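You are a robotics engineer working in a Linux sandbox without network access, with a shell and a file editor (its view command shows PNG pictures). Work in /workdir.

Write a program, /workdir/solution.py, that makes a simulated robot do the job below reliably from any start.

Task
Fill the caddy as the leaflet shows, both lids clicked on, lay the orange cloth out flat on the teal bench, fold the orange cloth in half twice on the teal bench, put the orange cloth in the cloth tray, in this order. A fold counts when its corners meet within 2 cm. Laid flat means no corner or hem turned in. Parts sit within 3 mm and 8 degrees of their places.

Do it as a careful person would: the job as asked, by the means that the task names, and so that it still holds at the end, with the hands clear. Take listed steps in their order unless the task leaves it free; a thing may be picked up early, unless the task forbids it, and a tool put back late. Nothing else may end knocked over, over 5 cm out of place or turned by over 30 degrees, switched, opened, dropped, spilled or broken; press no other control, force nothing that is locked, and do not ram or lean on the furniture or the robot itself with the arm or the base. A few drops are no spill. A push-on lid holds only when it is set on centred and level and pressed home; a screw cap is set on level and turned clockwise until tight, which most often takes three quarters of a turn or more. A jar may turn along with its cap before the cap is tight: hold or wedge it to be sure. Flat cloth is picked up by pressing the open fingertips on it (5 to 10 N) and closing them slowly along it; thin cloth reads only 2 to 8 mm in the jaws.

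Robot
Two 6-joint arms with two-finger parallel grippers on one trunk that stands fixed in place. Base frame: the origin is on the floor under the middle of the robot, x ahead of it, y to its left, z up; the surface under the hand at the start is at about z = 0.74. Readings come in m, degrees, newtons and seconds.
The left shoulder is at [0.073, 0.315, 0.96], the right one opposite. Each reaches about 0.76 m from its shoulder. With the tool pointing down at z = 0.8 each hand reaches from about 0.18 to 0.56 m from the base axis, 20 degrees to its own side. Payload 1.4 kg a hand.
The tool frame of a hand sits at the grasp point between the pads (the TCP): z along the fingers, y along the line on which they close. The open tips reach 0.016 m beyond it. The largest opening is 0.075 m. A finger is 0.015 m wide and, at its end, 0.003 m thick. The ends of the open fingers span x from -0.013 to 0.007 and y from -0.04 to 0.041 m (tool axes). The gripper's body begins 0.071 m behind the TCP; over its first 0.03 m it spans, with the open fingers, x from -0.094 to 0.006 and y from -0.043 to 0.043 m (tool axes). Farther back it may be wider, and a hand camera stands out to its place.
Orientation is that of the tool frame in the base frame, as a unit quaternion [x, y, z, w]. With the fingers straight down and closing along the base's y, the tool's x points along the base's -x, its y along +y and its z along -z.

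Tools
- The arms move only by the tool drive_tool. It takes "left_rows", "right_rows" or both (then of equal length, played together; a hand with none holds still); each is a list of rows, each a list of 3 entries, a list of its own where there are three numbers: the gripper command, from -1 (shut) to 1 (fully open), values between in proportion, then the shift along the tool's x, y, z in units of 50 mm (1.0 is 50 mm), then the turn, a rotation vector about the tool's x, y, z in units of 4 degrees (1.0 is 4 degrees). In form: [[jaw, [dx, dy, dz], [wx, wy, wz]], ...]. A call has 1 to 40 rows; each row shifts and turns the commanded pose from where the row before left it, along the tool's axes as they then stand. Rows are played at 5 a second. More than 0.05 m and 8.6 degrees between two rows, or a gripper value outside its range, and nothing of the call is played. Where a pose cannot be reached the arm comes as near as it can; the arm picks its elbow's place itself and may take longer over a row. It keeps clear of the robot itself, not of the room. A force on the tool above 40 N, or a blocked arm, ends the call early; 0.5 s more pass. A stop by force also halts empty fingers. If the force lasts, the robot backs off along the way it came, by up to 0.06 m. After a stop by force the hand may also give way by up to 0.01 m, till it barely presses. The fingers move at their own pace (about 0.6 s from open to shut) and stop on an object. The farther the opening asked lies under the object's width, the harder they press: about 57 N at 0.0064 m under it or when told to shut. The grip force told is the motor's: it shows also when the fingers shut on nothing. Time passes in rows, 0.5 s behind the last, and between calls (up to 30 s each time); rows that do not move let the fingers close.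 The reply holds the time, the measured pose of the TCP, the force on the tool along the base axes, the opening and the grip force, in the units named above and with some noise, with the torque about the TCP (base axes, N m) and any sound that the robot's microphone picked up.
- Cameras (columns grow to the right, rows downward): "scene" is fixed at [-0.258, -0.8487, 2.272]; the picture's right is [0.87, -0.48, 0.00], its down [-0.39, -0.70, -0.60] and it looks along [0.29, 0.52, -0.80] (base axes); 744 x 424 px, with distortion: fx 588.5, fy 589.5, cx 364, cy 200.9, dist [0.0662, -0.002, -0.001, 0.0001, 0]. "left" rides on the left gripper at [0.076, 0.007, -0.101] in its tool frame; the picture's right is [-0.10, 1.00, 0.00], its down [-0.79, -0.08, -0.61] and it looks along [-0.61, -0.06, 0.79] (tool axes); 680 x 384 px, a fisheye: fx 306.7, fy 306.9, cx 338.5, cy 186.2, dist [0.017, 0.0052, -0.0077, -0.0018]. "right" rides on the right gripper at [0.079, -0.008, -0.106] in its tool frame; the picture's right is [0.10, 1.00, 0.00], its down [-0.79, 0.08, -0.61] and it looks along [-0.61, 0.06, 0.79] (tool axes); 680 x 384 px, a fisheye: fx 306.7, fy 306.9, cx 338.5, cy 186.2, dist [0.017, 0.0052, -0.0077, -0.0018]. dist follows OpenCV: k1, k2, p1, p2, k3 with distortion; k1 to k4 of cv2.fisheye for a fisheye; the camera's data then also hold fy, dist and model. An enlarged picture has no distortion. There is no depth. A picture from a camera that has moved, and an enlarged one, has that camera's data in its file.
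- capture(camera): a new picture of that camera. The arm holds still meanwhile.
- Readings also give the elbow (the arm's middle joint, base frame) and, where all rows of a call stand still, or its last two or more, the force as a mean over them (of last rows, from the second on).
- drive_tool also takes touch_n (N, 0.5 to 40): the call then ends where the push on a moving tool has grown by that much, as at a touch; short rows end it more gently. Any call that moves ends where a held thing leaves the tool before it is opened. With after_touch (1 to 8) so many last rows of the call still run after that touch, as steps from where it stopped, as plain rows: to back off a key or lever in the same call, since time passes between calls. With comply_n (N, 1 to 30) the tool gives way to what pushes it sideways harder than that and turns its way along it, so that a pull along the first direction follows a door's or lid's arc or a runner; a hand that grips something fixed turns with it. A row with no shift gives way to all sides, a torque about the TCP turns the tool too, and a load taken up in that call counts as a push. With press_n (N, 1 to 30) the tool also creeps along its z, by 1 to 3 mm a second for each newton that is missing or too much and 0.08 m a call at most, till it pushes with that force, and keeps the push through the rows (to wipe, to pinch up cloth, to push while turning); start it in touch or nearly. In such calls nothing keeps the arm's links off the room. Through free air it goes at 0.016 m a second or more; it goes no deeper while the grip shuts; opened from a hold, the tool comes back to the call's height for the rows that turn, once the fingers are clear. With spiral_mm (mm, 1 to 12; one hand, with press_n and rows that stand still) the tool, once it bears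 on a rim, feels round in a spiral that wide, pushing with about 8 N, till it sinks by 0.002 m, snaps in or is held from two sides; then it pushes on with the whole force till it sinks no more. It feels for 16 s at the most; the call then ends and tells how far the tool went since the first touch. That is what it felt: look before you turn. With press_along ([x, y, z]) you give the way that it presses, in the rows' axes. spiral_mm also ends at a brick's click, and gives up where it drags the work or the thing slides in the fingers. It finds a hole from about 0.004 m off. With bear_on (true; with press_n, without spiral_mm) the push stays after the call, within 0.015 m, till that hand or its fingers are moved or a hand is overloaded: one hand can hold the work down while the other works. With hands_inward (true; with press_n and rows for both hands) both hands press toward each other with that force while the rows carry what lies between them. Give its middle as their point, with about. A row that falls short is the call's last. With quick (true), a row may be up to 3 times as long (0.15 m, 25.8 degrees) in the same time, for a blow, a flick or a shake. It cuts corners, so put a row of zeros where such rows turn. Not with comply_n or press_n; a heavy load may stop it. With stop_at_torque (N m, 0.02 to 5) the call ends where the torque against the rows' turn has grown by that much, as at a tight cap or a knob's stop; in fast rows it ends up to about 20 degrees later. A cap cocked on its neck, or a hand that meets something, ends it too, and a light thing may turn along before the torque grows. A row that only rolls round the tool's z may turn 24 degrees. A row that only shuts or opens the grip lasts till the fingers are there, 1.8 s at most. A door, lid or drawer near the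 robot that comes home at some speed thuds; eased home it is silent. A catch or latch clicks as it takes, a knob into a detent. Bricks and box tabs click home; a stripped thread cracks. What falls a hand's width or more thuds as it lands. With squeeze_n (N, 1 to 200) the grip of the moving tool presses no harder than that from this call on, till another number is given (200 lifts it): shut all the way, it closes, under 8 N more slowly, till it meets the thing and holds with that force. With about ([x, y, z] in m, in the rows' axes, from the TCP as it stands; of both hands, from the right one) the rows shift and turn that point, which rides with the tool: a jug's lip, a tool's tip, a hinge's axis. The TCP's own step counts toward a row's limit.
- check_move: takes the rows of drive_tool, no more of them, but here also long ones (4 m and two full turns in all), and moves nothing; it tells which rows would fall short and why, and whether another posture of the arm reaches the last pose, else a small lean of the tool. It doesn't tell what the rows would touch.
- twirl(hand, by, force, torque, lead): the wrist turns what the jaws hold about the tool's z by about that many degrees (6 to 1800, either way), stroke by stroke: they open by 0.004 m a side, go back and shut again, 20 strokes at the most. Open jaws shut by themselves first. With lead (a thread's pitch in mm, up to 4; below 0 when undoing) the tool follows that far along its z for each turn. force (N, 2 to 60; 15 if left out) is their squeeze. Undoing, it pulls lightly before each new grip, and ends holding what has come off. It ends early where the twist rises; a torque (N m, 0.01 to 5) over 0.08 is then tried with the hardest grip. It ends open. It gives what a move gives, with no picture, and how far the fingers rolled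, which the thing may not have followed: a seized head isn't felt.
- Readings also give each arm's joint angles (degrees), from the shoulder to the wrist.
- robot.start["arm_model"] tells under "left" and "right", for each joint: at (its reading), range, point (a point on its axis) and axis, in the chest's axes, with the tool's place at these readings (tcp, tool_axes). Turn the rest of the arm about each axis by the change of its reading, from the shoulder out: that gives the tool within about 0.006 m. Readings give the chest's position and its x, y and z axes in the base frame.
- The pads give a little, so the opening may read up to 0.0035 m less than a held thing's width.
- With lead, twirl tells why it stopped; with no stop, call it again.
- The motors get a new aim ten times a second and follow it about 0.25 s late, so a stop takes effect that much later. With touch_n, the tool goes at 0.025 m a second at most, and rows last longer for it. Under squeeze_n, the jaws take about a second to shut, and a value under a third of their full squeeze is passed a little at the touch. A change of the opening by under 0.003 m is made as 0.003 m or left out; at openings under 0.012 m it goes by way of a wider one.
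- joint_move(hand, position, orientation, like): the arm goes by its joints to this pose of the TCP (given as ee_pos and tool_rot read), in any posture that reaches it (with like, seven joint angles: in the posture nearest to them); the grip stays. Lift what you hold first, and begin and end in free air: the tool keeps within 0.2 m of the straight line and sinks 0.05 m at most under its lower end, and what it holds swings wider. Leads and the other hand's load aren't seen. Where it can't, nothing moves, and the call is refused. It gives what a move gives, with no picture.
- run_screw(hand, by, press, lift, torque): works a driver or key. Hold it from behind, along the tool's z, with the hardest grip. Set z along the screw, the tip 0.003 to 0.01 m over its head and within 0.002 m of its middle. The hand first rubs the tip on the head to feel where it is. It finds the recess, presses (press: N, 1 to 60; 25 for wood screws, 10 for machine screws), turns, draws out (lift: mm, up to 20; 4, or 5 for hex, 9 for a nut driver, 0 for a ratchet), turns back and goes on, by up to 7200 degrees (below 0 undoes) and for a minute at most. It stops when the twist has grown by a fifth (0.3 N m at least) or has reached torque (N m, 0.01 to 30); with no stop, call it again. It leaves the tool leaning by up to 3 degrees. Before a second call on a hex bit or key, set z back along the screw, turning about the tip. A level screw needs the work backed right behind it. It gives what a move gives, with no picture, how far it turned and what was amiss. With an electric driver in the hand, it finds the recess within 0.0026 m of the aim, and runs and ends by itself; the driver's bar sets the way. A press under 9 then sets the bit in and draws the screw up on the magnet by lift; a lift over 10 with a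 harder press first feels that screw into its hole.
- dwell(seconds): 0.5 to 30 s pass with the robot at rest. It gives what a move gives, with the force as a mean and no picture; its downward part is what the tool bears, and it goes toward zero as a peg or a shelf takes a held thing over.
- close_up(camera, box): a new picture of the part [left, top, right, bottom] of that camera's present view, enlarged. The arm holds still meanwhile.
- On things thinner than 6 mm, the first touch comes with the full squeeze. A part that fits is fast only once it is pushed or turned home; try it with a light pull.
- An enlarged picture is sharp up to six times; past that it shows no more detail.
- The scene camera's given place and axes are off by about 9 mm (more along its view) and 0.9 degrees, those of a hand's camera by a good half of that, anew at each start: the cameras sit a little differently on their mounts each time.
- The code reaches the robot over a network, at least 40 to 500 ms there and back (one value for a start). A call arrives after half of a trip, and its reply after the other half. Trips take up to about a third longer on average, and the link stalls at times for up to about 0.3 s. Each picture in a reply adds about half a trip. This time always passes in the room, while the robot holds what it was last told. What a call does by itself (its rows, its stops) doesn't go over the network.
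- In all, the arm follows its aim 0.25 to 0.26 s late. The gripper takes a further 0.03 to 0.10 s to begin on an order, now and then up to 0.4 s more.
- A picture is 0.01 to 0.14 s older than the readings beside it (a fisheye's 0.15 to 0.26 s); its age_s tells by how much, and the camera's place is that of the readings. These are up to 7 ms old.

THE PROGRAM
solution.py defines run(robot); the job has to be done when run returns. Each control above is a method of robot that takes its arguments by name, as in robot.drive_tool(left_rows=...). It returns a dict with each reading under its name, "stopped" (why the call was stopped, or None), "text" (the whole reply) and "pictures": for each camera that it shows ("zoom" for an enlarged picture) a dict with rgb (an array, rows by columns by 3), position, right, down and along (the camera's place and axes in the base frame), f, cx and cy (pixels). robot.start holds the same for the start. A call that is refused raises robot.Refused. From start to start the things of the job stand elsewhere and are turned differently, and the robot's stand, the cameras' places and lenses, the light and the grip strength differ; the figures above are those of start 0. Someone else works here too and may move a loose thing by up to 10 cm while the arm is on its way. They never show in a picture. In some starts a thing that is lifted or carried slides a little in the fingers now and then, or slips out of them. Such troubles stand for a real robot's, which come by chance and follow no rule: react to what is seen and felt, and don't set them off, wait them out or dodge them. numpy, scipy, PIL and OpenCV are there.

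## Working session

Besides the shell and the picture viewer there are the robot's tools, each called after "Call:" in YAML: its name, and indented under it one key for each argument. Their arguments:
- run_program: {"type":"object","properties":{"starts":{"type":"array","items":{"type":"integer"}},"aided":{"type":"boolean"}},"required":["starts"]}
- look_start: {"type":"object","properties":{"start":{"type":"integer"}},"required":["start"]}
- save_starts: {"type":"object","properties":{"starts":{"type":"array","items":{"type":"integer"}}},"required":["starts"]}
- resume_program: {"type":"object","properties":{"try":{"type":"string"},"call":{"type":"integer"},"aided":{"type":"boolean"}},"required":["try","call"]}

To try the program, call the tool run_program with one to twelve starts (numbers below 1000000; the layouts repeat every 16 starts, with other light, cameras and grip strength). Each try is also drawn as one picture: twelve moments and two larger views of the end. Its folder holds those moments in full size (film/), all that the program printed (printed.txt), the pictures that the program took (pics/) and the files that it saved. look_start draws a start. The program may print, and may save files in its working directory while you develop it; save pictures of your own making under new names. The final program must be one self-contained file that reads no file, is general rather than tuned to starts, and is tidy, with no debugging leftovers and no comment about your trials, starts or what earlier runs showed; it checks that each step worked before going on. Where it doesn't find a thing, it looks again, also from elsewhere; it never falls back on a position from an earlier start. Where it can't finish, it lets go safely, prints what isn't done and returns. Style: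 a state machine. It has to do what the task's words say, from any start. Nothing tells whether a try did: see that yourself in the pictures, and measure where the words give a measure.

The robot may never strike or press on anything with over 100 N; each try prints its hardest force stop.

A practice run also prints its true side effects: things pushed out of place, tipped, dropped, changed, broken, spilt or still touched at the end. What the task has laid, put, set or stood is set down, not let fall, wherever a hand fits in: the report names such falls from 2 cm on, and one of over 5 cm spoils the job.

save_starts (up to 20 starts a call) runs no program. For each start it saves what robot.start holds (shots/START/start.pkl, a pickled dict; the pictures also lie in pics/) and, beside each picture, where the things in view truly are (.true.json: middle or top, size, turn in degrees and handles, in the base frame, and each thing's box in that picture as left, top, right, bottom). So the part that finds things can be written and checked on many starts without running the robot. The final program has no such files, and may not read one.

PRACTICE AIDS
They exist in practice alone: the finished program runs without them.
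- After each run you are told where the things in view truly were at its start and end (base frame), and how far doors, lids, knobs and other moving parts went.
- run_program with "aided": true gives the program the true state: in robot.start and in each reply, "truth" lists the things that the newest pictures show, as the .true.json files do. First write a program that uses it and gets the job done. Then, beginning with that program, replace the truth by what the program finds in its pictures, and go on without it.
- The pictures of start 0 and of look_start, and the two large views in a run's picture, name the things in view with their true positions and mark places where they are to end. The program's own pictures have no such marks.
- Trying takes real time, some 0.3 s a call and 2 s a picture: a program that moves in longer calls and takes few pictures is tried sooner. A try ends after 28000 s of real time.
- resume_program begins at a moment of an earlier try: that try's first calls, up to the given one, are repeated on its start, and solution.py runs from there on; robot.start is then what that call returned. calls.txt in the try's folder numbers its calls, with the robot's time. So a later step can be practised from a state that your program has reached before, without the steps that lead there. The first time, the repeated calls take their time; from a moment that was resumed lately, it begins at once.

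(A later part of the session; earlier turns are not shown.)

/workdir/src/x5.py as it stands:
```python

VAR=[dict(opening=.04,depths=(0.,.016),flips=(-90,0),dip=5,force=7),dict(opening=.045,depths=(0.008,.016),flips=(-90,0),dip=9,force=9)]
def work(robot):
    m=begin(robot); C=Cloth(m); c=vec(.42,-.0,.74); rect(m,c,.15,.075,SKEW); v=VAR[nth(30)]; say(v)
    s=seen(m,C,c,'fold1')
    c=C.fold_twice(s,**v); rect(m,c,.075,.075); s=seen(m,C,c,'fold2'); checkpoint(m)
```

View /workdir/v/a.png

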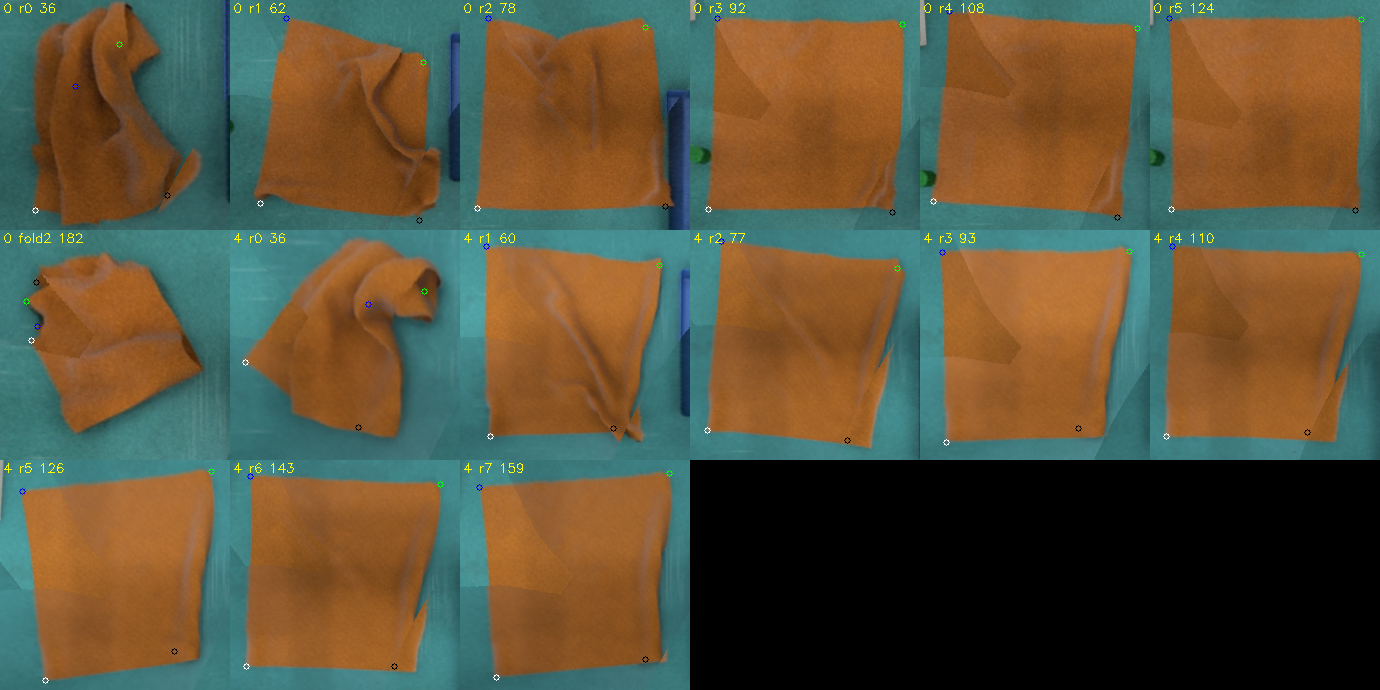

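```bash
cd /workdir/src; grep -n "def \|\"\"\"\|#" x3.py x4.py x5.py x7.py x8.py x9.py | cut -c1-170; cd ../runs; for r in $(seq 25 68); do d=$(ls -d 0${r}_* | head -1); echo -n "$r ${d#*_} $(ls -d 0${r}_* | wc -l): "; grep -h "fold" $d/say.txt 2>/dev/null | grep -o "^[a-z0-9]*\|gaps.*" | tr '\n' ' ' | cut -c1-100; echo; done
```

```text
x3.py:4:def site(m):
x3.py:6:def at(arm): return stance_of(arm.pose)
x3.py:7:def go(m,ways,step=.015,**o):
x3.py:9:def pinch(m,pts,opening=.05,force=6,rows=10):
x3.py:24:def watch(m,arm,target,alone):
x3.py:30:def see(m,target,tag='',arms=None):
x3.py:47:def ordered(quad):
x3.py:48:    """near-left, near-right, far-right, far-left"""
x3.py:51:def inward(outline,c,r=.04):
x3.py:53:def release(m,arms,outs=None,opening=.045):
x3.py:59:def spread(m,outline,quad,k,press):
x3.py:65:    def both(*ws,way=90,ys=(-30,30)): return {a:[(p+towards(way)*h*k,y,0) for p,h in ws] for a,k,y in zip((L,R),(1,-1),ys)}
x3.py:66:    def join(*ws): return {a:sum((w[a] for w in ws),[]) for a in (L,R)}
x3.py:80:def true_side(m,quad):
x3.py:84:def arc(t,e,y,h): return [((t+e)/2+(t-e)/2*np.cos(a)+UP*(h*np.sin(a)+.012*a/np.pi),y,0) for a in np.linspace(0,np.pi,9)[1:]]
x3.py:85:def fold_over(m,starts,ends,yaws,inside,opening):
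x3.py:86:    """corners onto corners"""
x3.py:91:def fold_hung(m,pts,end,way,opening,drag=.11):
x3.py:92:    """lift by the middle line, lay down along way so that the line's middle ends at end"""
x3.py:96:def carry(m,quad,style):
x3.py:107:def meet(m,tag):
x3.py:109:def work(robot):
x3.py:118:    def rect(p,hx,hy): m.model=p+np.array([[1,1,0],[1,-1,0],[-1,-1,0],[-1,1,0.]])*[hx,hy,0]
x3.py:119:    def two(p,q,yaws,inside): v=unit(p-q); return {L:(p-v*inside,yaws[0]),R:(q+v*inside,yaws[1])}
x4.py:1:def rows_of(track):
x4.py:3:def work(robot):
x4.py:6:    def probe(a,T):
x5.py:3:def work(robot):
x7.py:2:def turnover(m,C,s,depth,opening,apex,spins,over=0.,low=.014,ky=0,kd=(.022,.010),ko=.045):
x7.py:6:    def tell(t): say(t,mm((corners(m)-f2)@np.array([u,v,UP]).T))
x7.py:17:def work(robot):
x8.py:2:def first(m,C,s):
x8.py:9:def scoop(m,C,depth=.016,opening=.06):
x8.py:13:def peek(m,F,H):
x8.py:15:def over(m,C,spins,short=.0,low=.014,ro=.04,apex=.13):
x8.py:20:    def tell(t): say(t,m.calls,mm((corners(m)-F)@np.array([u,v,UP]).T),*['%.0f/%.0f'%a.stance[1:] for a in C.both])
x8.py:26:def flip(m,C,H2,spins,low=.014):
x8.py:29:    def tell(t): say(t,m.calls,mm((corners(m)-end)@np.array([u,v,UP]).T),*['%.0f/%.0f'%a.stance[1:] for a in C.both],mm(length))
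x8.py:38:def work(robot):
x9.py:2:def first(m,C,s):
x9.py:9:def scoop(m,C,depth=.016,opening=.06):
x9.py:13:def peek(m,F,H):
x9.py:15:def over(m,C,spins,short=(.04,.026),low=.014,ro=.04,wipes=(),apex=.13):
x9.py:20:    def tell(t): say(t,m.calls,mm((corners(m)-F)@np.array([u,v,UP]).T),*['%.0f/%.0f'%a.stance[1:] for a in C.both])
x9.py:30:def work(robot):
25 start0 12: fold1 gaps [16, 41] fold2 gaps [172, 174] 

26 start20 1: 
27 start20 1: 
28 start20 1: fold1 gaps [3, 13] fold2 gaps [123, 132] 

29 start20 1: fold1 gaps [3, 13] fold1 gaps [28, 49] fold1 gaps [20, 107] fold1 gaps [20, 106] fold1 gaps [23, 101

30 start20 1: fold1 gaps [3, 13] 

31 start20 1: fold1 gaps [3, 13] 

32 start20 1: fold1 gaps [3, 13] 

33 start20 1: fold1 gaps [3, 13] 

34 start20 1: fold1 gaps [3, 13] 

35 start20 1: fold1 gaps [3, 13] 

36 start20 1: fold1 gaps [3, 13] fold2 gaps [43, 55] 

37 start20 1: fold1 gaps [3, 13] fold2 gaps [58, 72] 

38 start20 1: fold1 gaps [3, 13] 

39 start20 1: fold1 gaps [3, 13] 

40 start20 1: fold1 gaps [3, 13] fold2 gaps [82, 101] 

41 start20 1: fold1 gaps [3, 13] 

42 start20 1: fold1 gaps [2, 10] fold2 gaps [19, 22] 

43 start20 1: 
44 start20 1: 
45 start20 1: fold2 gaps [30, 33] 

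46 start20 1: 
47 start20 1: fold2 gaps [211, 228] 

48 start20 1: fold2 gaps [73, 84] 

49 start20 1: fold2 gaps [187, 191] 

50 start20 1: 
51 start20 1: 
52 start20 1: 
53 start20 1: fold2 gaps [310, 310] 

54 start20 1: fold2 gaps [30, 44] 

55 start20 1: fold2 gaps [70, 74] 

56 start20 1: fold2 gaps [35, 41] 

57 start20 1: fold1 fold2 gaps [33, 36] 

58 start20 1: 
59 start20 1: 
60 start20 1: 
61 start20 1: fold2 gaps [17, 20] 

62 start20 1: 
63 start20 1: 
64 start0 1: 
65 start4 1: 
66 start16 1: 
67 start20 1: 
68 start31 1: 
```

```bash
cd /workdir/src; sed -n '84,131p' x3.py | cut -c1-220; cd ../runs; for r in 025_start{0,16,4,20} 028_start20 036_start20 037_start20 040_start20 042_start20; do echo "== $r"; grep -h -i "pinch\|fold\|EXC" $r/say.txt 2>/dev/null | tail -4 | cut -c1-140; done; ls -d 025*
```

```text
def arc(t,e,y,h): return [((t+e)/2+(t-e)/2*np.cos(a)+UP*(h*np.sin(a)+.012*a/np.pi),y,0) for a in np.linspace(0,np.pi,9)[1:]]
def fold_over(m,starts,ends,yaws,inside,opening):
    """corners onto corners"""
    L,R=m.left,m.right; v=unit(starts[0]-starts[1]); u=unit(ends[0]-starts[0]); k=inside/2**.5
    st=pinch(m,{a:(c+(u-v*s)*k,y) for a,c,y,s in zip((L,R),starts,yaws,(1,-1))},opening)
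    ways={a:arc(at(a).tip,e-v*s*k,st[a].yaw,.11) for a,e,s in zip((L,R),ends,(1,-1))}
    go(m,ways,.012,rest=1); say('  ends',mm([at(a).tip for a in (L,R)]),'aim',mm(ends)); release(m,(L,R))
def fold_hung(m,pts,end,way,opening,drag=.11):
    """lift by the middle line, lay down along way so that the line's middle ends at end"""
    st=pinch(m,pts,opening); mid=np.mean([s.tip for s in st.values()],0); end=vec(end[:2],BENCH_Z); go0=end-way*(.15+drag)
    steps=[mid+UP*.05,mid+UP*.17,go0+UP*.17,go0+way*.04+UP*.14,go0+way*.10+UP*.115,end-way*.04+UP*.025,end+UP*.01]
    go(m,{a:[(d+st[a].tip-mid,pts[a][1],0) for d in steps] for a in st},.012,rest=1); say('  ends',mm([at(a).tip for a in st]),[(a.width,round(at(a).yaw),round(at(a).lean)) for a in st]); release(m,list(st))
def carry(m,quad,style):
    R=m.right; q=ordered(quad); mid=q.mean(0); tray=m.survey.pose_of('tray').p+UP*.004
    K=q[np.argmin(norm(q-corners(m).mean(0)))]; m.park(m.left)
    if style=='centre': p,way,length=mid,AHEAD,0; yaw=0
    elif style=='K': way=unit(K-mid); p=K-way*.035; length=.18; yaw=(heading(way)+90)%180-90
    else: way=m.crease*(1 if style=='crease' else -1); p=mid+way*.055; length=.13; yaw=(heading(way)+90+60)%180-60
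    st=pinch(m,{R:(p,yaw)},.07)[R]; end=tray+(p-mid); h=max(length,.1)
    go(m,{R:[(w,st.yaw,0) for w in (p+UP*.05,p+UP*(h+.06),end-way*length*1.3+UP*(h+.05),end-way*length*1.1+UP*h,end+UP*.02,end+way*.02+UP*.015)]},.015,rest=1)
    say('  ends',mm(at(R).tip),R.width); release(m,(R,)); m.model=tray+(q-mid); see(m,tray,'tray',(R,))
PLANS={0:(0,'A','crease'),2:(1,'A','K'),4:(2,'A','free'),8:(0,'B','centre'),12:(1,'A','centre'),15:(2,'C','crease'),
       16:(2,'B','free'),18:(0,'C','centre'),20:(1,'B','crease'),24:(1,'C','free'),28:(2,'B','K'),31:(0,'A','crease')}
def meet(m,tag):
    c=corners(m); d=norm(c[:,None]-c[None]); say(tag,'gaps',mm(sorted(d[np.triu_indices(4,1)])))
def work(robot):
    m=begin(robot); press,style,how=PLANS[m.variant]; say(m.variant,press,style,how); s=site(m)
    o,q=see(m,s,'heap'); spread(m,o,q,0,press)
    for n in range(4):
        o,q=see(m,s,'r%d'%n); checkpoint(m)
        if truth(m,'orange cloth')['lies_open']>=.94 and n or n==3 or 'FAKE' in globals() and n==2: break
        spread(m,o,q,true_side(m,q) if 'FAKE' not in globals() else (3,2)[n],press)
    if truth(m,'orange cloth')['lies_open']<.88 and 'FAKE' not in globals(): return
    a,b,c,d=ordered(q); Y=SIDEWAYS; X=AHEAD; L,R=m.left,m.right
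    def rect(p,hx,hy): m.model=p+np.array([[1,1,0],[1,-1,0],[-1,-1,0],[-1,1,0.]])*[hx,hy,0]
    def two(p,q,yaws,inside): v=unit(p-q); return {L:(p-v*inside,yaws[0]),R:(q+v*inside,yaws[1])}
    if style=='A':
        k=1 if s[1]>0 else -1
        fold_hung(m,two(*[(c+d)/2,(a+b)/2][::k],(0,0),.015),s-Y*k*.11,-Y*k,.05); rect(s-Y*k*.035,.15,.075)
    else: fold_hung(m,two((a+d)/2,(b+c)/2,(-90,90),.015),vec(.30,s[1],0),-X,.05); rect(vec(.375,s[1:]),.075,.15)
    o,q=see(m,s,'fold1'); meet(m,'fold1'); checkpoint(m); a,b,c,d=ordered(q); mid=q.mean(0)
    if style=='A': fold_hung(m,two((a+d)/2,(b+c)/2,(-90,90),.018),vec(.30,mid[1],0),-X,.065); m.crease=-X; rect(vec(.375,mid[1:]),.075,.075)
    else:
        end=vec(mid[0],s[1]-.12,BENCH_Z); m.crease=-Y; rect(end+Y*.075,.075,.075)
        if style=='B': m.park(L); fold_hung(m,{R:(mid,0)},end,-Y,.07)
        else: fold_hung(m,two((a+b)/2,(c+d)/2,(-90,90),.014),end,-Y,.055)
    o,q=see(m,s,'fold2'); meet(m,'fold2'); checkpoint(m)
    carry(m,q,how); meet(m,'tray')
== 025_start0
fold1 196 open 0.5000 top 0.7660 A0.50 len [170, 315, 142, 300] span [156, 158, 172, 167] miss [11, 126, 151, 6] gaps [16, 41]
  pinch 205 l -56/-56/32 w1.9 [0, -2, 2] r 124/124/32 w1.5 [1, 1, 0]
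fold2 217 open 0.3300 top 0.7680 A0.33 len [161, 245, 276, 112] span [135, 102, 129, 110] miss [130, 191, 66, 11] gaps [172, 174]
  pinch 227 r 37/38/-0 w3.4 [-2, -3, 0]
== 025_start16
fold1 200 open 0.5200 top 0.7740 A0.53 len [188, 298, 159, 285] span [169, 178, 158, 148] miss [3, 90, 107, 12] gaps [74, 107]
  pinch 211 l -54/-54/28 w1.8 [1, 1, 2] r 126/126/24 w1.6 [-1, -2, 0]
fold2 223 open 0.4000 top 0.7750 A0.40 len [186, 188, 277, 178] span [143, 103, 149, 125] miss [117, 129, 36, 3] gaps [208, 228]
  pinch 235 r 40/40/1 w2.5 [1, 3, 0]
== 025_start4
  pinch 106 l 3/-67/35 w0.0 [12, 16, 108] r 93/90/12 w0.0 [-3, -10, 114]
  pinch 124 l 3/-65/31 w0.0 [17, 19, 111] r 93/90/20 w0.0 [-4, -10, 115]
  pinch 142 l 3/-67/32 w0.0 [8, 7, 111] r 93/89/20 w0.0 [2, -11, 118]
EXC Trouble('a move was stopped: stopped in row 1 (left hand): the arm was blocked (arm near the other arm); the commanded pose is now the m
== 025_start20
fold1 193 open 0.5800 top 0.7650 A0.59 len [191, 294, 178, 309] span [171, 175, 172, 167] miss [13, 111, 110, 5] gaps [71, 75]
  pinch 204 l -53/-53/24 w1.8 [0, 3, 2] r 127/127/24 w1.7 [1, 0, -2]
fold2 215 open 0.3600 top 0.7730 A0.35 len [188, 207, 254, 130] span [136, 101, 127, 117] miss [131, 164, 39, 18] gaps [157, 158]
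  pinch 227 r 9/9/0 w3.5 [-2, 7, -1]
== 028_start20
fold1 112 open 0.5000 top 0.7560 A0.51 len [154, 315, 151, 310] span [170, 182, 173, 171] miss [3, 149, 152, 3] gaps [3, 13]
  pinch 123 l 40/52/-0 w1.6 [8, -6, 2] r 130/118/29 w1.7 [-6, -1, 1]
fold2 135 open 0.3200 top 0.7750 A0.32 len [148, 229, 228, 156] span [125, 101, 110, 107] miss [124, 177, 81, 7] gaps [123, 132]
  pinch 145 r 12/12/0 w3.1 [-1, 10, 0]
== 036_start20
fold1 118 open 0.5000 top 0.7560 A0.51 len [152, 315, 153, 310] span [170, 180, 175, 168] miss [5, 149, 153, 4] gaps [3, 13]
  pinch 128 l -7/-7/1 w3.5 [2, -2, -1]
fold2 159 open 0.2100 top 0.7820 A0.21 len [157, 148, 107, 166] span [88, 90, 91, 99] miss [5, 120, 166, 128] gaps [43, 55]
== 037_start20
fold1 118 open 0.5000 top 0.7560 A0.51 len [152, 315, 153, 310] span [169, 180, 175, 168] miss [5, 149, 153, 4] gaps [3, 13]
  pinch 128 l -7/-7/0 w3.4 [2, -1, -1]
fold2 153 open 0.2300 top 0.7890 A0.22 len [155, 78, 185, 201] span [98, 97, 87, 102] miss [107, 176, 127, 15] gaps [58, 72]
== 040_start20
fold1 118 open 0.5000 top 0.7560 A0.51 len [152, 314, 153, 310] span [169, 180, 175, 169] miss [6, 150, 153, 4] gaps [3, 13]
  pinch 128 r 130/130/0 w1.8 [-1, 0, -2]
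fold2 150 open 0.2600 top 0.7800 A0.24 len [142, 137, 169, 171] span [95, 102, 114, 96] miss [66, 173, 129, 5] gaps [82, 101]
== 042_start20
fold1 110 open 0.5000 top 0.7610 A0.50 len [156, 318, 147, 305] span [167, 181, 181, 169] miss [4, 160, 145, 5] gaps [2, 10]
  pinch 120 l -20/-20/0 w2.8 [2, -3, -1]
  pinch 130 r 25/31/12 w3.1 [-5, 8, -1]
fold2 146 open 0.2200 top 0.7730 A0.22 len [156, 145, 148, 130] span [104, 103, 93, 88] miss [92, 169, 135, 24] gaps [19, 22]
025_start0
025_start12
025_start15
025_start16
025_start18
025_start2
025_start20
025_start24
025_start28
025_start31
025_start4
025_start8
```

```bash
cd /workdir/src; wc -l *.py; cat build.sh; cat p0_head.py
```

```text
    50 dbg.py
   152 p0_head.py
   381 p1_arm.py
   194 p2_picture.py
   213 p3_survey.py
   227 p4_hands.py
   175 p5_parts.py
   257 p6_caddy.py
   275 p7_cloth.py
    17 t1.py
    17 t2.py
    20 t3.py
    33 x0.py
     8 x1.py
    11 x2.py
   131 x3.py
    31 x4.py
     6 x5.py
    22 x6.py
    22 x7.py
    42 x8.py
    34 x9.py
    30 xc.py
    67 y1.py
  2415 total
#!/bin/bash
cd /workdir/src; cat $(ls p[0-9]_*.py) "$@" > ../solution.py; [ $# -gt 0 ] && echo "RESUME='$R'" >> ../solution.py; python3 -c "import ast;ast.parse(open('../solution.py').read())"
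"""Fill the cleaning caddy, then flatten the cloth, fold it twice and put it in the tray."""
import itertools
import re
from collections import namedtuple
from contextlib import suppress

import cv2
import numpy as np
from scipy.linalg import block_diag
from scipy.ndimage import gaussian_filter1d
from scipy.spatial.transform import Rotation

BENCH_Z = 0.74
HANDS = ("left", "right")
OPEN = 0.075
TIP = 0.015
UP = np.array([0.0, 0.0, 1.0])


class Trouble(Exception):
    """A step did not work; the state machine decides whether to try again."""


# ------------------------------------------------------------------ geometry

Pose = namedtuple("Pose", "p R")
Stance = namedtuple("Stance", "tip yaw lean")


def vec(*parts):
    return np.hstack(parts).astype(float)


def norm(v):
    return np.linalg.norm(v, axis=-1)


def unit(v):
    v = np.asarray(v, float)
    return v / (norm(v)[..., None] + 1e-12)


def dot(a, b):
    return (a * b).sum(-1)


def cross(a, b):
    return a[..., [1, 2, 0]] * b[..., [2, 0, 1]] - a[..., [2, 0, 1]] * b[..., [1, 2, 0]]


def spun(axis, angle, v):
    """Vectors turned about unit axes."""
    cos, sin = np.cos(angle)[..., None], np.sin(angle)[..., None]
    return v * cos + cross(axis, v) * sin + axis * dot(axis, v)[..., None] * (1 - cos)


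def turn(rotvec):
    return cv2.Rodrigues(np.asarray(rotvec, float))[0]


def turn_of(matrix):
    return Rotation.from_matrix(matrix).as_rotvec()


def squared_up(matrix):
    u, _, v = np.linalg.svd(matrix)
    return u @ v


def angle_about(axis, a, b):
    return np.arctan2(dot(axis, cross(a, b)), dot(a, b) - dot(a, axis) * dot(b, axis))


def wrapped(angle):
    return (angle + np.pi) % (2 * np.pi) - np.pi


def heading(v):
    return np.degrees(np.arctan2(v[1], v[0]))


def towards(degrees):
    angle = np.radians(degrees)
    return np.stack([np.cos(angle), np.sin(angle), 0 * angle], -1)


def on_bench(xy):
    xy = np.asarray(xy)[..., :2]
    return np.concatenate([xy, np.full_like(xy[..., :1], BENCH_Z)], -1)


def pointing(yaw=0.0, lean=0.0):
    """Tool axes with the jaws level: the camera looks along yaw, and the fingers lean that way."""
    yaw, lean = np.broadcast_arrays(yaw, lean)
    across = towards(yaw + 90)
    along = spun(across, -np.radians(lean), -UP)
    return np.stack([cross(across, along), across, along], -1)


def tipped(tip, yaw, lean):
    """The tool's pose with the lowest edge of its fingertips at a point."""
    rot, edge = pointing(yaw, lean), 0.006 * np.clip(np.asarray(lean) / 10, -1, 1)
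    return Pose(tip - rot[..., 2] * TIP - rot[..., 0] * edge[..., None], rot)


def stance_of(pose):
    yaw = heading(cross(pose.R[:, 1], UP))
    lean = np.degrees(np.arctan2(pose.R[:, 2] @ towards(yaw), -pose.R[2, 2]))
    return Stance(pose.p - tipped(0, yaw, lean).p, yaw, lean)


def stacked(poses):
    return Pose(*map(np.array, zip(*poses)))


def picked(poses, which):
    return Pose(poses.p[which], poses.R[which])


def shifted(pose, by):
    return Pose(pose.p + by, pose.R)


def between(a, b, part):
    return Pose(a.p + (b.p - a.p) * part, a.R @ turn(turn_of(a.R.T @ b.R) * part))


def to_world(pose, points):
    return pose.p + np.asarray(points) @ pose.R.T


def carried(poses, points):
    """Where each of several poses takes the same points."""
    return poses.p[..., None, :] + points @ np.swapaxes(poses.R, -1, -2)


def to_local(pose, points):
    return (np.asarray(points) - pose.p) @ pose.R



def joint(outer, inner):
    """A pose that is given in the axes of another."""
    return Pose(to_world(outer, inner.p), outer.R @ inner.R)


def relative(outer, pose):
    return Pose(to_local(outer, pose.p), outer.R.T @ pose.R)


def upright(point):
    return Pose(point, np.eye(3))
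```

```bash
cd /workdir/src; cat p1_arm.py
```

```text
# ---------------------------------------------------------------------- arms

JOINTS = [0, 1, 3, 4, 5, 6]
LIMIT_MARGIN = np.radians(3.0)
HAND_MASS_CENTRE = np.array([-0.04, 0.0, -0.12])
STIFFNESS = np.array([80.0, 80.0, 80.0, 10.0, 10.0, 10.0])
BACKMOST_SHOULDER = np.radians(-26)
LEAST_BEND = np.radians(15)
RUN_UP = np.radians([0.4, 1.3, 1.8, 1.8, 1.0, 1.0])
HAND_BALLS = np.array([(0, 0, 0), (-0.044, 0.035, -0.08), (-0.044, -0.035, -0.08), (-0.044, 0, -0.166),
                       (0.078, 0, -0.115)])
BALL_RADII = np.array([0.025, 0.054, 0.054, 0.078, 0.05, 0.075, 0.07, 0.075, 0.082])
PLATFORM_EDGE = np.array([0.16, 0.87])


def apart(first, second):
    """The gap between two arms, given the middles of their balls."""
    return (norm(first[..., None, :] - second[..., None, :, :]) - BALL_RADII - BALL_RADII[:, None]).min((-1, -2))


class Chain:
    """Kinematics of one arm: a turret, three parallel pitch joints and a two-axis wrist."""

    def __init__(self, model, chest):
        self.at = np.radians(model["at"])[JOINTS]
        self.low, self.high = np.radians(model["range"])[JOINTS].T
        self.points = np.array(model["point"])[JOINTS] + chest
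        self.axes = unit(np.array(model["axis"])[JOINTS])
        self.tool = Pose(np.array(model["tcp"]) + chest, squared_up(np.array(model["tool_axes"]).T))
        self.wrist = self.points[5] + self.axes[5] * ((self.points[4] - self.points[5]) @ self.axes[5])
        self.radial = cross(self.axes[1], UP)
        self.base = self.points[0]
        self.upper, self.fore = (self._in_plane(link) for link in np.diff(self.points[1:4], axis=0))
        self.low[1:3] = BACKMOST_SHOULDER, self.at[2] - np.angle(self.fore / self.upper) + LEAST_BEND

    def frames(self, q):
        """The tool's pose, and a point on and the direction of each joint's axis."""
        rot, shift, points, axes = np.eye(3), np.zeros(3), [], []
        for point, axis, angle in zip(self.points, self.axes, q - self.at):
            points.append(rot @ point + shift)
            axes.append(rot @ axis)
            step = turn(axis * angle)
            shift, rot = shift + rot @ (point - step @ point), rot @ step
        return Pose(rot @ self.tool.p + shift, rot @ self.tool.R), np.array(points), np.array(axes)

    def forward(self, q):
        return self.frames(q)[0]

    def jacobian(self, q, at=None):
        pose, points, axes = self.frames(q)
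        return np.vstack([np.cross(axes, (pose.p if at is None else at) - points).T, axes.T])

    def _in_plane(self, v):
        return v[..., 2] + 1j * dot(v, self.radial)

    def links(self, q):
        """Where the elbow and the forearm's end are, for one or many sets of joint angles."""
        swing, first, second = np.moveaxis(q - self.at, -1, 0)[:3]
        elbow = spun(self.axes[1], first, self.points[2] - self.points[1]) + self.points[1] - self.base
        end = spun(self.axes[1], first + second, self.points[3] - self.points[2]) + elbow
        return [self.base + spun(self.axes[0], swing, point) for point in (elbow, end)]

    def inverse(self, pose):
        """Elbow-up joint angles for one or many poses; beyond reach the elbow comes out straight."""
        pitch_axis, tool = self.axes[1], self.tool
        wrist = pose.p + pose.R @ to_local(tool, self.wrist) - self.base
        swing = angle_about(UP, self.radial, wrist)
        wrist, back, along = (spun(UP, -swing, v) for v in (wrist, pose.R[..., 0], pose.R[..., 2]))
        tilt_axis = np.sign(self.axes[4] @ cross(pitch_axis, tool.R[:, 2])) * unit(cross(pitch_axis, along))
        pitch = angle_about(pitch_axis, self.axes[4], tilt_axis)
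        link, tool_back, tool_along, roll_axis = (spun(pitch_axis, pitch, v) for v in (
            self.points[3] - self.wrist, tool.R[:, 0], tool.R[:, 2], self.axes[5]))
        span = self._in_plane(self.base + wrist + link - self.points[1])
        cosine = (abs(self.upper) ** 2 + abs(span) ** 2 - abs(self.fore) ** 2) / (2 * abs(self.upper) * abs(span))
        elbow = abs(self.upper) * span / abs(span) * np.exp(-1j * np.arccos(np.clip(cosine, -1, 1)))
        first, second = np.angle(elbow / self.upper), np.angle((span - elbow) / self.fore)
        tilt = angle_about(tilt_axis, tool_along, along)
        roll = angle_about(spun(tilt_axis, tilt, roll_axis), spun(tilt_axis, tilt, tool_back), back)
        q = self.at + np.stack([swing * self.axes[0][2], first, second - first, pitch - second, tilt, roll], -1)
        middle = (self.low + self.high) / 2
        return middle + wrapped(q - middle)

    def room(self, q):
        return np.minimum(q - self.low, self.high - q).min(-1)

    def refine(self, q, pose, spread=0.001):
        """Joint angles near q that fit a read pose."""
        for _ in range(2):
            now, jac = self.forward(q), self.jacobian(q)
            weight = 1 / vec([1e-4] * 3, [spread] * 3)
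            miss = vec(pose.p - now.p, turn_of(pose.R @ now.R.T)) * weight
            jac = jac * weight[:, None]
            q = q + np.linalg.solve(jac.T @ jac + np.eye(6) / 0.001 ** 2, jac.T @ miss)
        return q


class Arm:
    """One arm: its readings, the pose it was last told, its friction and its calibration."""

    strictness = 1.0

    def __init__(self, name, start):
        self.name = name
        self.chain = Chain(start["arm_model"][name], np.array(start["chest position"]))
        self.q = self.chain.at.copy()
        self.told = self.chain.tool
        self.jaw = self.width = start[name + "_width"]
        self.force = np.zeros(3)
        self.squeeze = 0.0
        self.drag = np.radians([[0.35, 1.1, 0.8, 0.8, 0.8, 0.8]]) * [[-1], [1]]
        self.way = np.zeros(6)
        self.astray = False
        self.errors = np.zeros(13)
        camera = Picture(start["pictures"][name]).pose
        self.mount = Pose(to_local(self.chain.tool, camera.p), self.chain.tool.R.T @ camera.R)

    def read(self, reply):
        name = self.name
        if name + "_ee_pos" not in reply:
            return
        pose = Pose(np.array(reply[name + "_ee_pos"]), Rotation.from_quat(reply[name + "_tool_rot"]).as_matrix())
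        self.q = self.chain.refine(np.radians(reply[name + "_joint angles"])[JOINTS], pose)
        self.width = reply[name + "_width"]
        self.squeeze = reply[name + "_finger_force"]
        self.force = np.array(reply.get(name + "_mean force", reply[name + "_force"]))

    def error_basis(self, q, pose):
        """How the joints' true angles depend on their errors: offsets, the elbow's sag and the turret's scale."""
        chain = self.chain
        lever = pose.p + pose.R @ HAND_MASS_CENTRE - chain.links(q)[0]
        basis = np.tile(np.eye(6, 8), q.shape[:-1] + (1, 1))
        basis[..., 2, 6] = dot(cross(lever, -UP), spun(chain.axes[0], q[..., 0] - chain.at[0], chain.axes[2]))
        basis[..., 0, 7] = q[..., 0]
        return basis

    def true_pose(self, q, errors):
        """The errors are eight of the joints, then the shift and the tilt of the arm's foot."""
        tool = self.chain.forward(q + self.error_basis(q, self.chain.forward(q)) @ errors[:8])
        foot, tilt = self.chain.base, turn(vec(errors[11:], 0))
        return Pose(foot + errors[8:11] + tilt @ (tool.p - foot), tilt @ tool.R)

    def error_jacobian(self, q):
        pose = self.chain.forward(q)
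        swivel = np.cross(np.eye(3), pose.p - self.chain.base).T
        foot = np.block([[np.eye(3), swivel], [np.zeros((3, 3)), np.eye(3)]])
        return np.hstack([self.chain.jacobian(q) @ self.error_basis(q, pose), foot[:, :5]])

    @property
    def pose(self):
        return self.true_pose(self.q, self.errors)

    @property
    def stance(self):
        return stance_of(self.pose)

    @property
    def laden(self):
        return self.width > self.jaw + 0.0008 and self.jaw < 0.001

    def solve(self, pose):
        """The readings at which the tool truly has a pose, or each of many."""
        foot, tilt = self.chain.base, turn(vec(self.errors[11:], 0))
        pose = Pose(foot + (pose.p - foot - self.errors[8:11]) @ tilt, tilt.T @ pose.R)
        q = self.chain.inverse(pose)
        return q - self.error_basis(q, pose) @ self.errors[:8]

    def reaches(self, pose, margin=LIMIT_MARGIN):
        return self.chain.room(self.solve(pose)) >= margin

    def balls(self, pose):
        """The middles of balls that enclose hand and forearm."""
        elbow, end = (point[..., None, :] for point in self.chain.links(self.solve(pose)))
        return np.concatenate([carried(pose, HAND_BALLS), end + (elbow - end) * [[0], [0.28], [0.56], [0.85]]], -2)

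    def comfortable(self, pose, sag=0.0):
        """Whether poses are well in reach and, even if commanded that much lower, clear of the robot's platform."""
        beyond = np.maximum(self.balls(pose)[..., ::2] - PLATFORM_EDGE - [0, sag], 0)
        return self.reaches(pose, 2 * LIMIT_MARGIN) & np.all(norm(beyond) > BALL_RADII - 0.005, -1)

    def joints_for(self, pose):
        if not self.reaches(pose, 0.0):
            raise Trouble(f"the {self.name} hand cannot reach {np.round(pose.p, 3)}")
        return self.solve(pose)

    @property
    def lag(self):
        return self.chain.refine(self.chain.inverse(self.told), self.told) - self.q

    def commands(self, path, share=1.0):
        """Joint commands that lead each moving joint by its friction."""
        lead, before, out = self.lag.clip(*self.drag), self.q, []
        for q in path:
            moving = np.abs(q - before) > np.radians(0.025)
            way = np.sign(q - before)
            drag = np.where(way > 0, self.drag[1], self.drag[0])
            lead = np.where(moving, drag * share, lead)
            self.way = np.where(moving, way, self.way)
            before = np.where(moving, q, before)
            out.append(q + lead if self.chain.room(q + lead) > 0 else q)
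        return out

    def effort(self, q, force, point=(0, 0, TIP)):
        """The lead of the joints that makes a point of the tool push with a force."""
        return self.chain.jacobian(q, to_world(self.chain.forward(q), point))[:3].T @ force / STIFFNESS

    def learn(self, before):
        """Take the lag of the joints that have just slid as their friction."""
        lag = self.lag
        for joint, moved in enumerate(self.q - before):
            if moved * self.way[joint] > np.radians(0.08) and abs(lag[joint]) < np.radians(3):
                side = int(moved > 0)
                gain = 0.8 if abs(moved) < np.radians(3) else 0.3
                self.drag[side, joint] += gain * (lag[joint] - self.drag[side, joint])
        self.drag.sort(axis=0)


class Motion:
    """Moves the arms in true coordinates and takes pictures."""

    def __init__(self, robot):
        self.robot = robot
        self.arms = {name: Arm(name, robot.start) for name in HANDS}
        self.reply, self.snaps = robot.start, 0

    def call(self, control, **arguments):
        try:
            reply = getattr(self.robot, control)(**arguments)
        except self.robot.Refused as refusal:
            raise Trouble(f"{control} was refused: {refusal}") from refusal
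        for arm in self.arms.values():
            arm.read(reply)
        self.reply = reply
        self.snaps += bool(re.search(r"heard:.*(snap|click)", reply["text"]))
        return reply

    def play(self, tracks, **options):
        """Play lists of (commanded pose, opening), one for each arm. True if all of it ran."""
        count = max(len(track) for track in tracks.values())
        tracks = {arm: [(arm.told, arm.jaw)] + track + track[-1:] * (count - len(track))
                  for arm, track in tracks.items()}
        steps = {arm: [track[0]] for arm, track in tracks.items()}
        for i in range(count):
            pairs = {arm: track[i:i + 2] for arm, track in tracks.items()}
            size = max(max(norm(b.p - a.p) / 0.049, norm(turn_of(a.R.T @ b.R)) / np.radians(8.4))
                       for (a, _), (b, _) in pairs.values())
            parts = int(size) + 1
            for arm, ((a, _), (b, jaw)) in pairs.items():
                steps[arm] += [(between(a, b, (k + 1) / parts), jaw) for k in range(parts)]
        total = len(next(iter(steps.values()))) - 1
        return all(self._drive({arm: track[i:i + 41] for arm, track in steps.items()}, options)
                   for i in range(0, total, 40))

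    def _drive(self, tracks, options):
        rows = {arm.name + "_rows": [[float(np.clip(2 * jaw / OPEN - 1, -1, 1)),
                                      (to_local(a, b.p) / 0.05).round(7).tolist(),
                                      (np.degrees(turn_of(a.R.T @ b.R)) / 4).round(7).tolist()]
                                     for (a, _), (b, jaw) in zip(track, track[1:])]
                for arm, track in tracks.items()}
        reply = self.call("drive_tool", **rows, **options)
        cut = reply["stopped"] or "out of reach" in reply["text"]
        row = re.search(r"row (\d+)", reply["stopped"] or reply["text"]) if cut else None
        for arm, track in tracks.items():
            last = min(int(row.group(1)), len(track) - 1) if row else len(track) - 1
            arm.told, arm.jaw = track[last]
            now = arm.chain.forward(arm.q)
            if "now the measured one" in reply["text"]:
                arm.told = now
            elif "row's line" in reply["text"]:
                along = unit(arm.told.p - track[last - 1][0].p)
                arm.told = shifted(arm.told, along * ((now.p - arm.told.p) @ along))
            elif cut:
                arm.told = between(track[last - 1][0], arm.told, 0.5)
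            arm.astray |= bool(cut) and "now the measured one" not in reply["text"]
        return not cut

    def follow(self, paths, jaws=None, share=1.0, rest=0, press=0.0, **options):
        """Take the arms through lists of joint readings, one a row, with the fingertips pressing down so hard."""
        tracks, befores = {}, {}
        for arm, path in paths.items():
            self.regain(arm)
            jaw = arm.jaw if jaws is None else jaws
            track = [(arm.chain.forward(q + arm.effort(q, -press * UP)), jaw) for q in arm.commands(path, share)]
            tracks[arm], befores[arm] = track + track[-1:] * rest, arm.q
        done = self.play(tracks, **options)
        if done and not press:
            for arm, before in befores.items():
                arm.learn(before)
        return done

    @staticmethod
    def paces(length, step):
        """Parts of a way, one a row, that start and end gently."""
        count = int(np.ceil(length / step)) or 1
        weights = np.minimum(np.minimum(np.arange(1, count + 3), np.arange(count + 2, 0, -1)), 3.0)
        if count < 3:
            weights = np.ones(count)
        return np.cumsum(weights) / weights.sum()

    def through(self, ways, step, **options):
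        """Move at an even pace through lists of joint readings, equally many for each arm."""
        knots = {arm: np.array([arm.q, *way]) for arm, way in ways.items()}
        lengths = [np.maximum(norm(np.diff([arm.chain.forward(q).p for q in way], axis=0)),
                              0.25 * np.abs(np.diff(way, axis=0)).max(1)) for arm, way in knots.items()]
        marks = vec(0, np.cumsum(np.max(lengths, 0) + 1e-6))
        parts = self.paces(marks[-1], step) * marks[-1]
        return self.follow({arm: np.column_stack([np.interp(parts, marks, joint) for joint in way.T])
                            for arm, way in knots.items()}, **options)

    def straight(self, goals, step=0.02, **options):
        """Move the tools along straight lines, cutting past what is out of reach on the way."""
        ways = {}
        for arm, goal in goals.items():
            poses = [between(arm.pose, goal, part) for part in np.arange(1, 8) / 8]
            way = np.array([arm.q, *map(arm.solve, poses), arm.joints_for(goal)])
            known = np.flatnonzero(vec(1, arm.chain.room(way[1:]) >= 0))
            ways[arm] = np.column_stack([np.interp(range(1, 9), known, joint) for joint in way[known].T])
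        return self.through(ways, step, **options)

    def settle(self, goals, within=0.0005, tries=5, point=np.zeros(3)):
        """Creep on until a point of each tool is where the goals have it."""
        for _ in range(tries):
            paths = {}
            for arm, goal in goals.items():
                now = arm.pose
                if (norm(to_world(now, point) - to_world(goal, point)) > within
                        or norm(turn_of(goal.R @ now.R.T)) > np.radians(0.2) + within * 8):
                    paths[arm] = [arm.joints_for(goal)]
            if not paths or not self.follow(paths, share=0.95, rest=1):
                return

    def edge_in(self, arm, goal, onward, point, tries):
        """Come to a pose with each joint sliding as it will when the tool goes on from there, so that friction repeats."""
        self.regain(arm)
        q = arm.joints_for(goal)
        way = arm.solve(shifted(goal, onward)) - q
        side, joints = (way > 0).astype(int), np.arange(6)
        start = q - np.sign(way) * np.maximum(np.abs(way), RUN_UP)
        for _ in range(tries):
            lead = arm.drag[side, joints]
            back = start + arm.drag[1 - side, joints]
            knots = arm.q + arm.lag, back, back, start + lead, q + lead + 0.15 * (start - q), q + lead, q + lead
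            parts = int(4 + norm(arm.pose.p - goal.p) / 0.01), 2, 2, 6, 3, 1
            path = np.vstack([np.linspace(a, b, count + 1)[1:] for a, b, count in zip(knots, knots[1:], parts)])
            if not self.play({arm: [(arm.chain.forward(command), arm.jaw) for command in path]}):
                raise Trouble(f"a move was stopped: {self.reply['stopped'] or 'out of reach'}")
            arm.drag[side, joints] += 0.7 * (arm.lag - lead)
            miss = to_world(arm.pose, point) - to_world(goal, point)
            if norm(miss * [1, 1, 0.3]) < 0.0007:
                break

    def go_on(self, arm, shift, step):
        """Move on the way that the joints are sliding, with the same lead."""
        lead, pose = arm.lag, arm.pose
        return self.play({arm: [(arm.chain.forward(arm.solve(shifted(pose, shift * part)) + lead), arm.jaw)
                                for part in self.paces(norm(shift), step)]})

    def regain(self, arm):
        """In free air, make sure of the commanded pose after a call that was cut short."""
        if arm.astray:
            now, arm.astray = arm.chain.forward(arm.q), False
            with suppress(Trouble):
                self.call("joint_move", hand=arm.name, position=now.p.tolist(),
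                          orientation=Rotation.from_matrix(now.R).as_quat().tolist())
                arm.told = now

    def push(self, loads, point=(0, 0, TIP), rows=3, **options):
        """Lead each tool from where it stands so that a point of it presses with a force."""
        return self.play({arm: [(arm.chain.forward(arm.q + arm.lag + arm.effort(arm.q, force, point) * share), arm.jaw)
                                for share in np.arange(1, rows + 1) / rows] for arm, force in loads.items()}, **options)

    def grip(self, arms, opening, rows=1, drift=np.zeros(3), **options):
        """Open or shut the fingers, evenly over some rows, while the hands drift."""
        return self.play({arm: [(shifted(arm.told, drift * part), arm.jaw + (opening - arm.jaw) * part)
                                for part in np.arange(1, rows + 1) / rows] for arm in arms}, **options)

    def picture(self, camera, box=None):
        if box is None:
            return Picture(self.call("capture", camera=camera)["pictures"][camera])
        return Picture(self.call("close_up", camera=camera, box=[int(v) for v in box])["pictures"]["zoom"])
```

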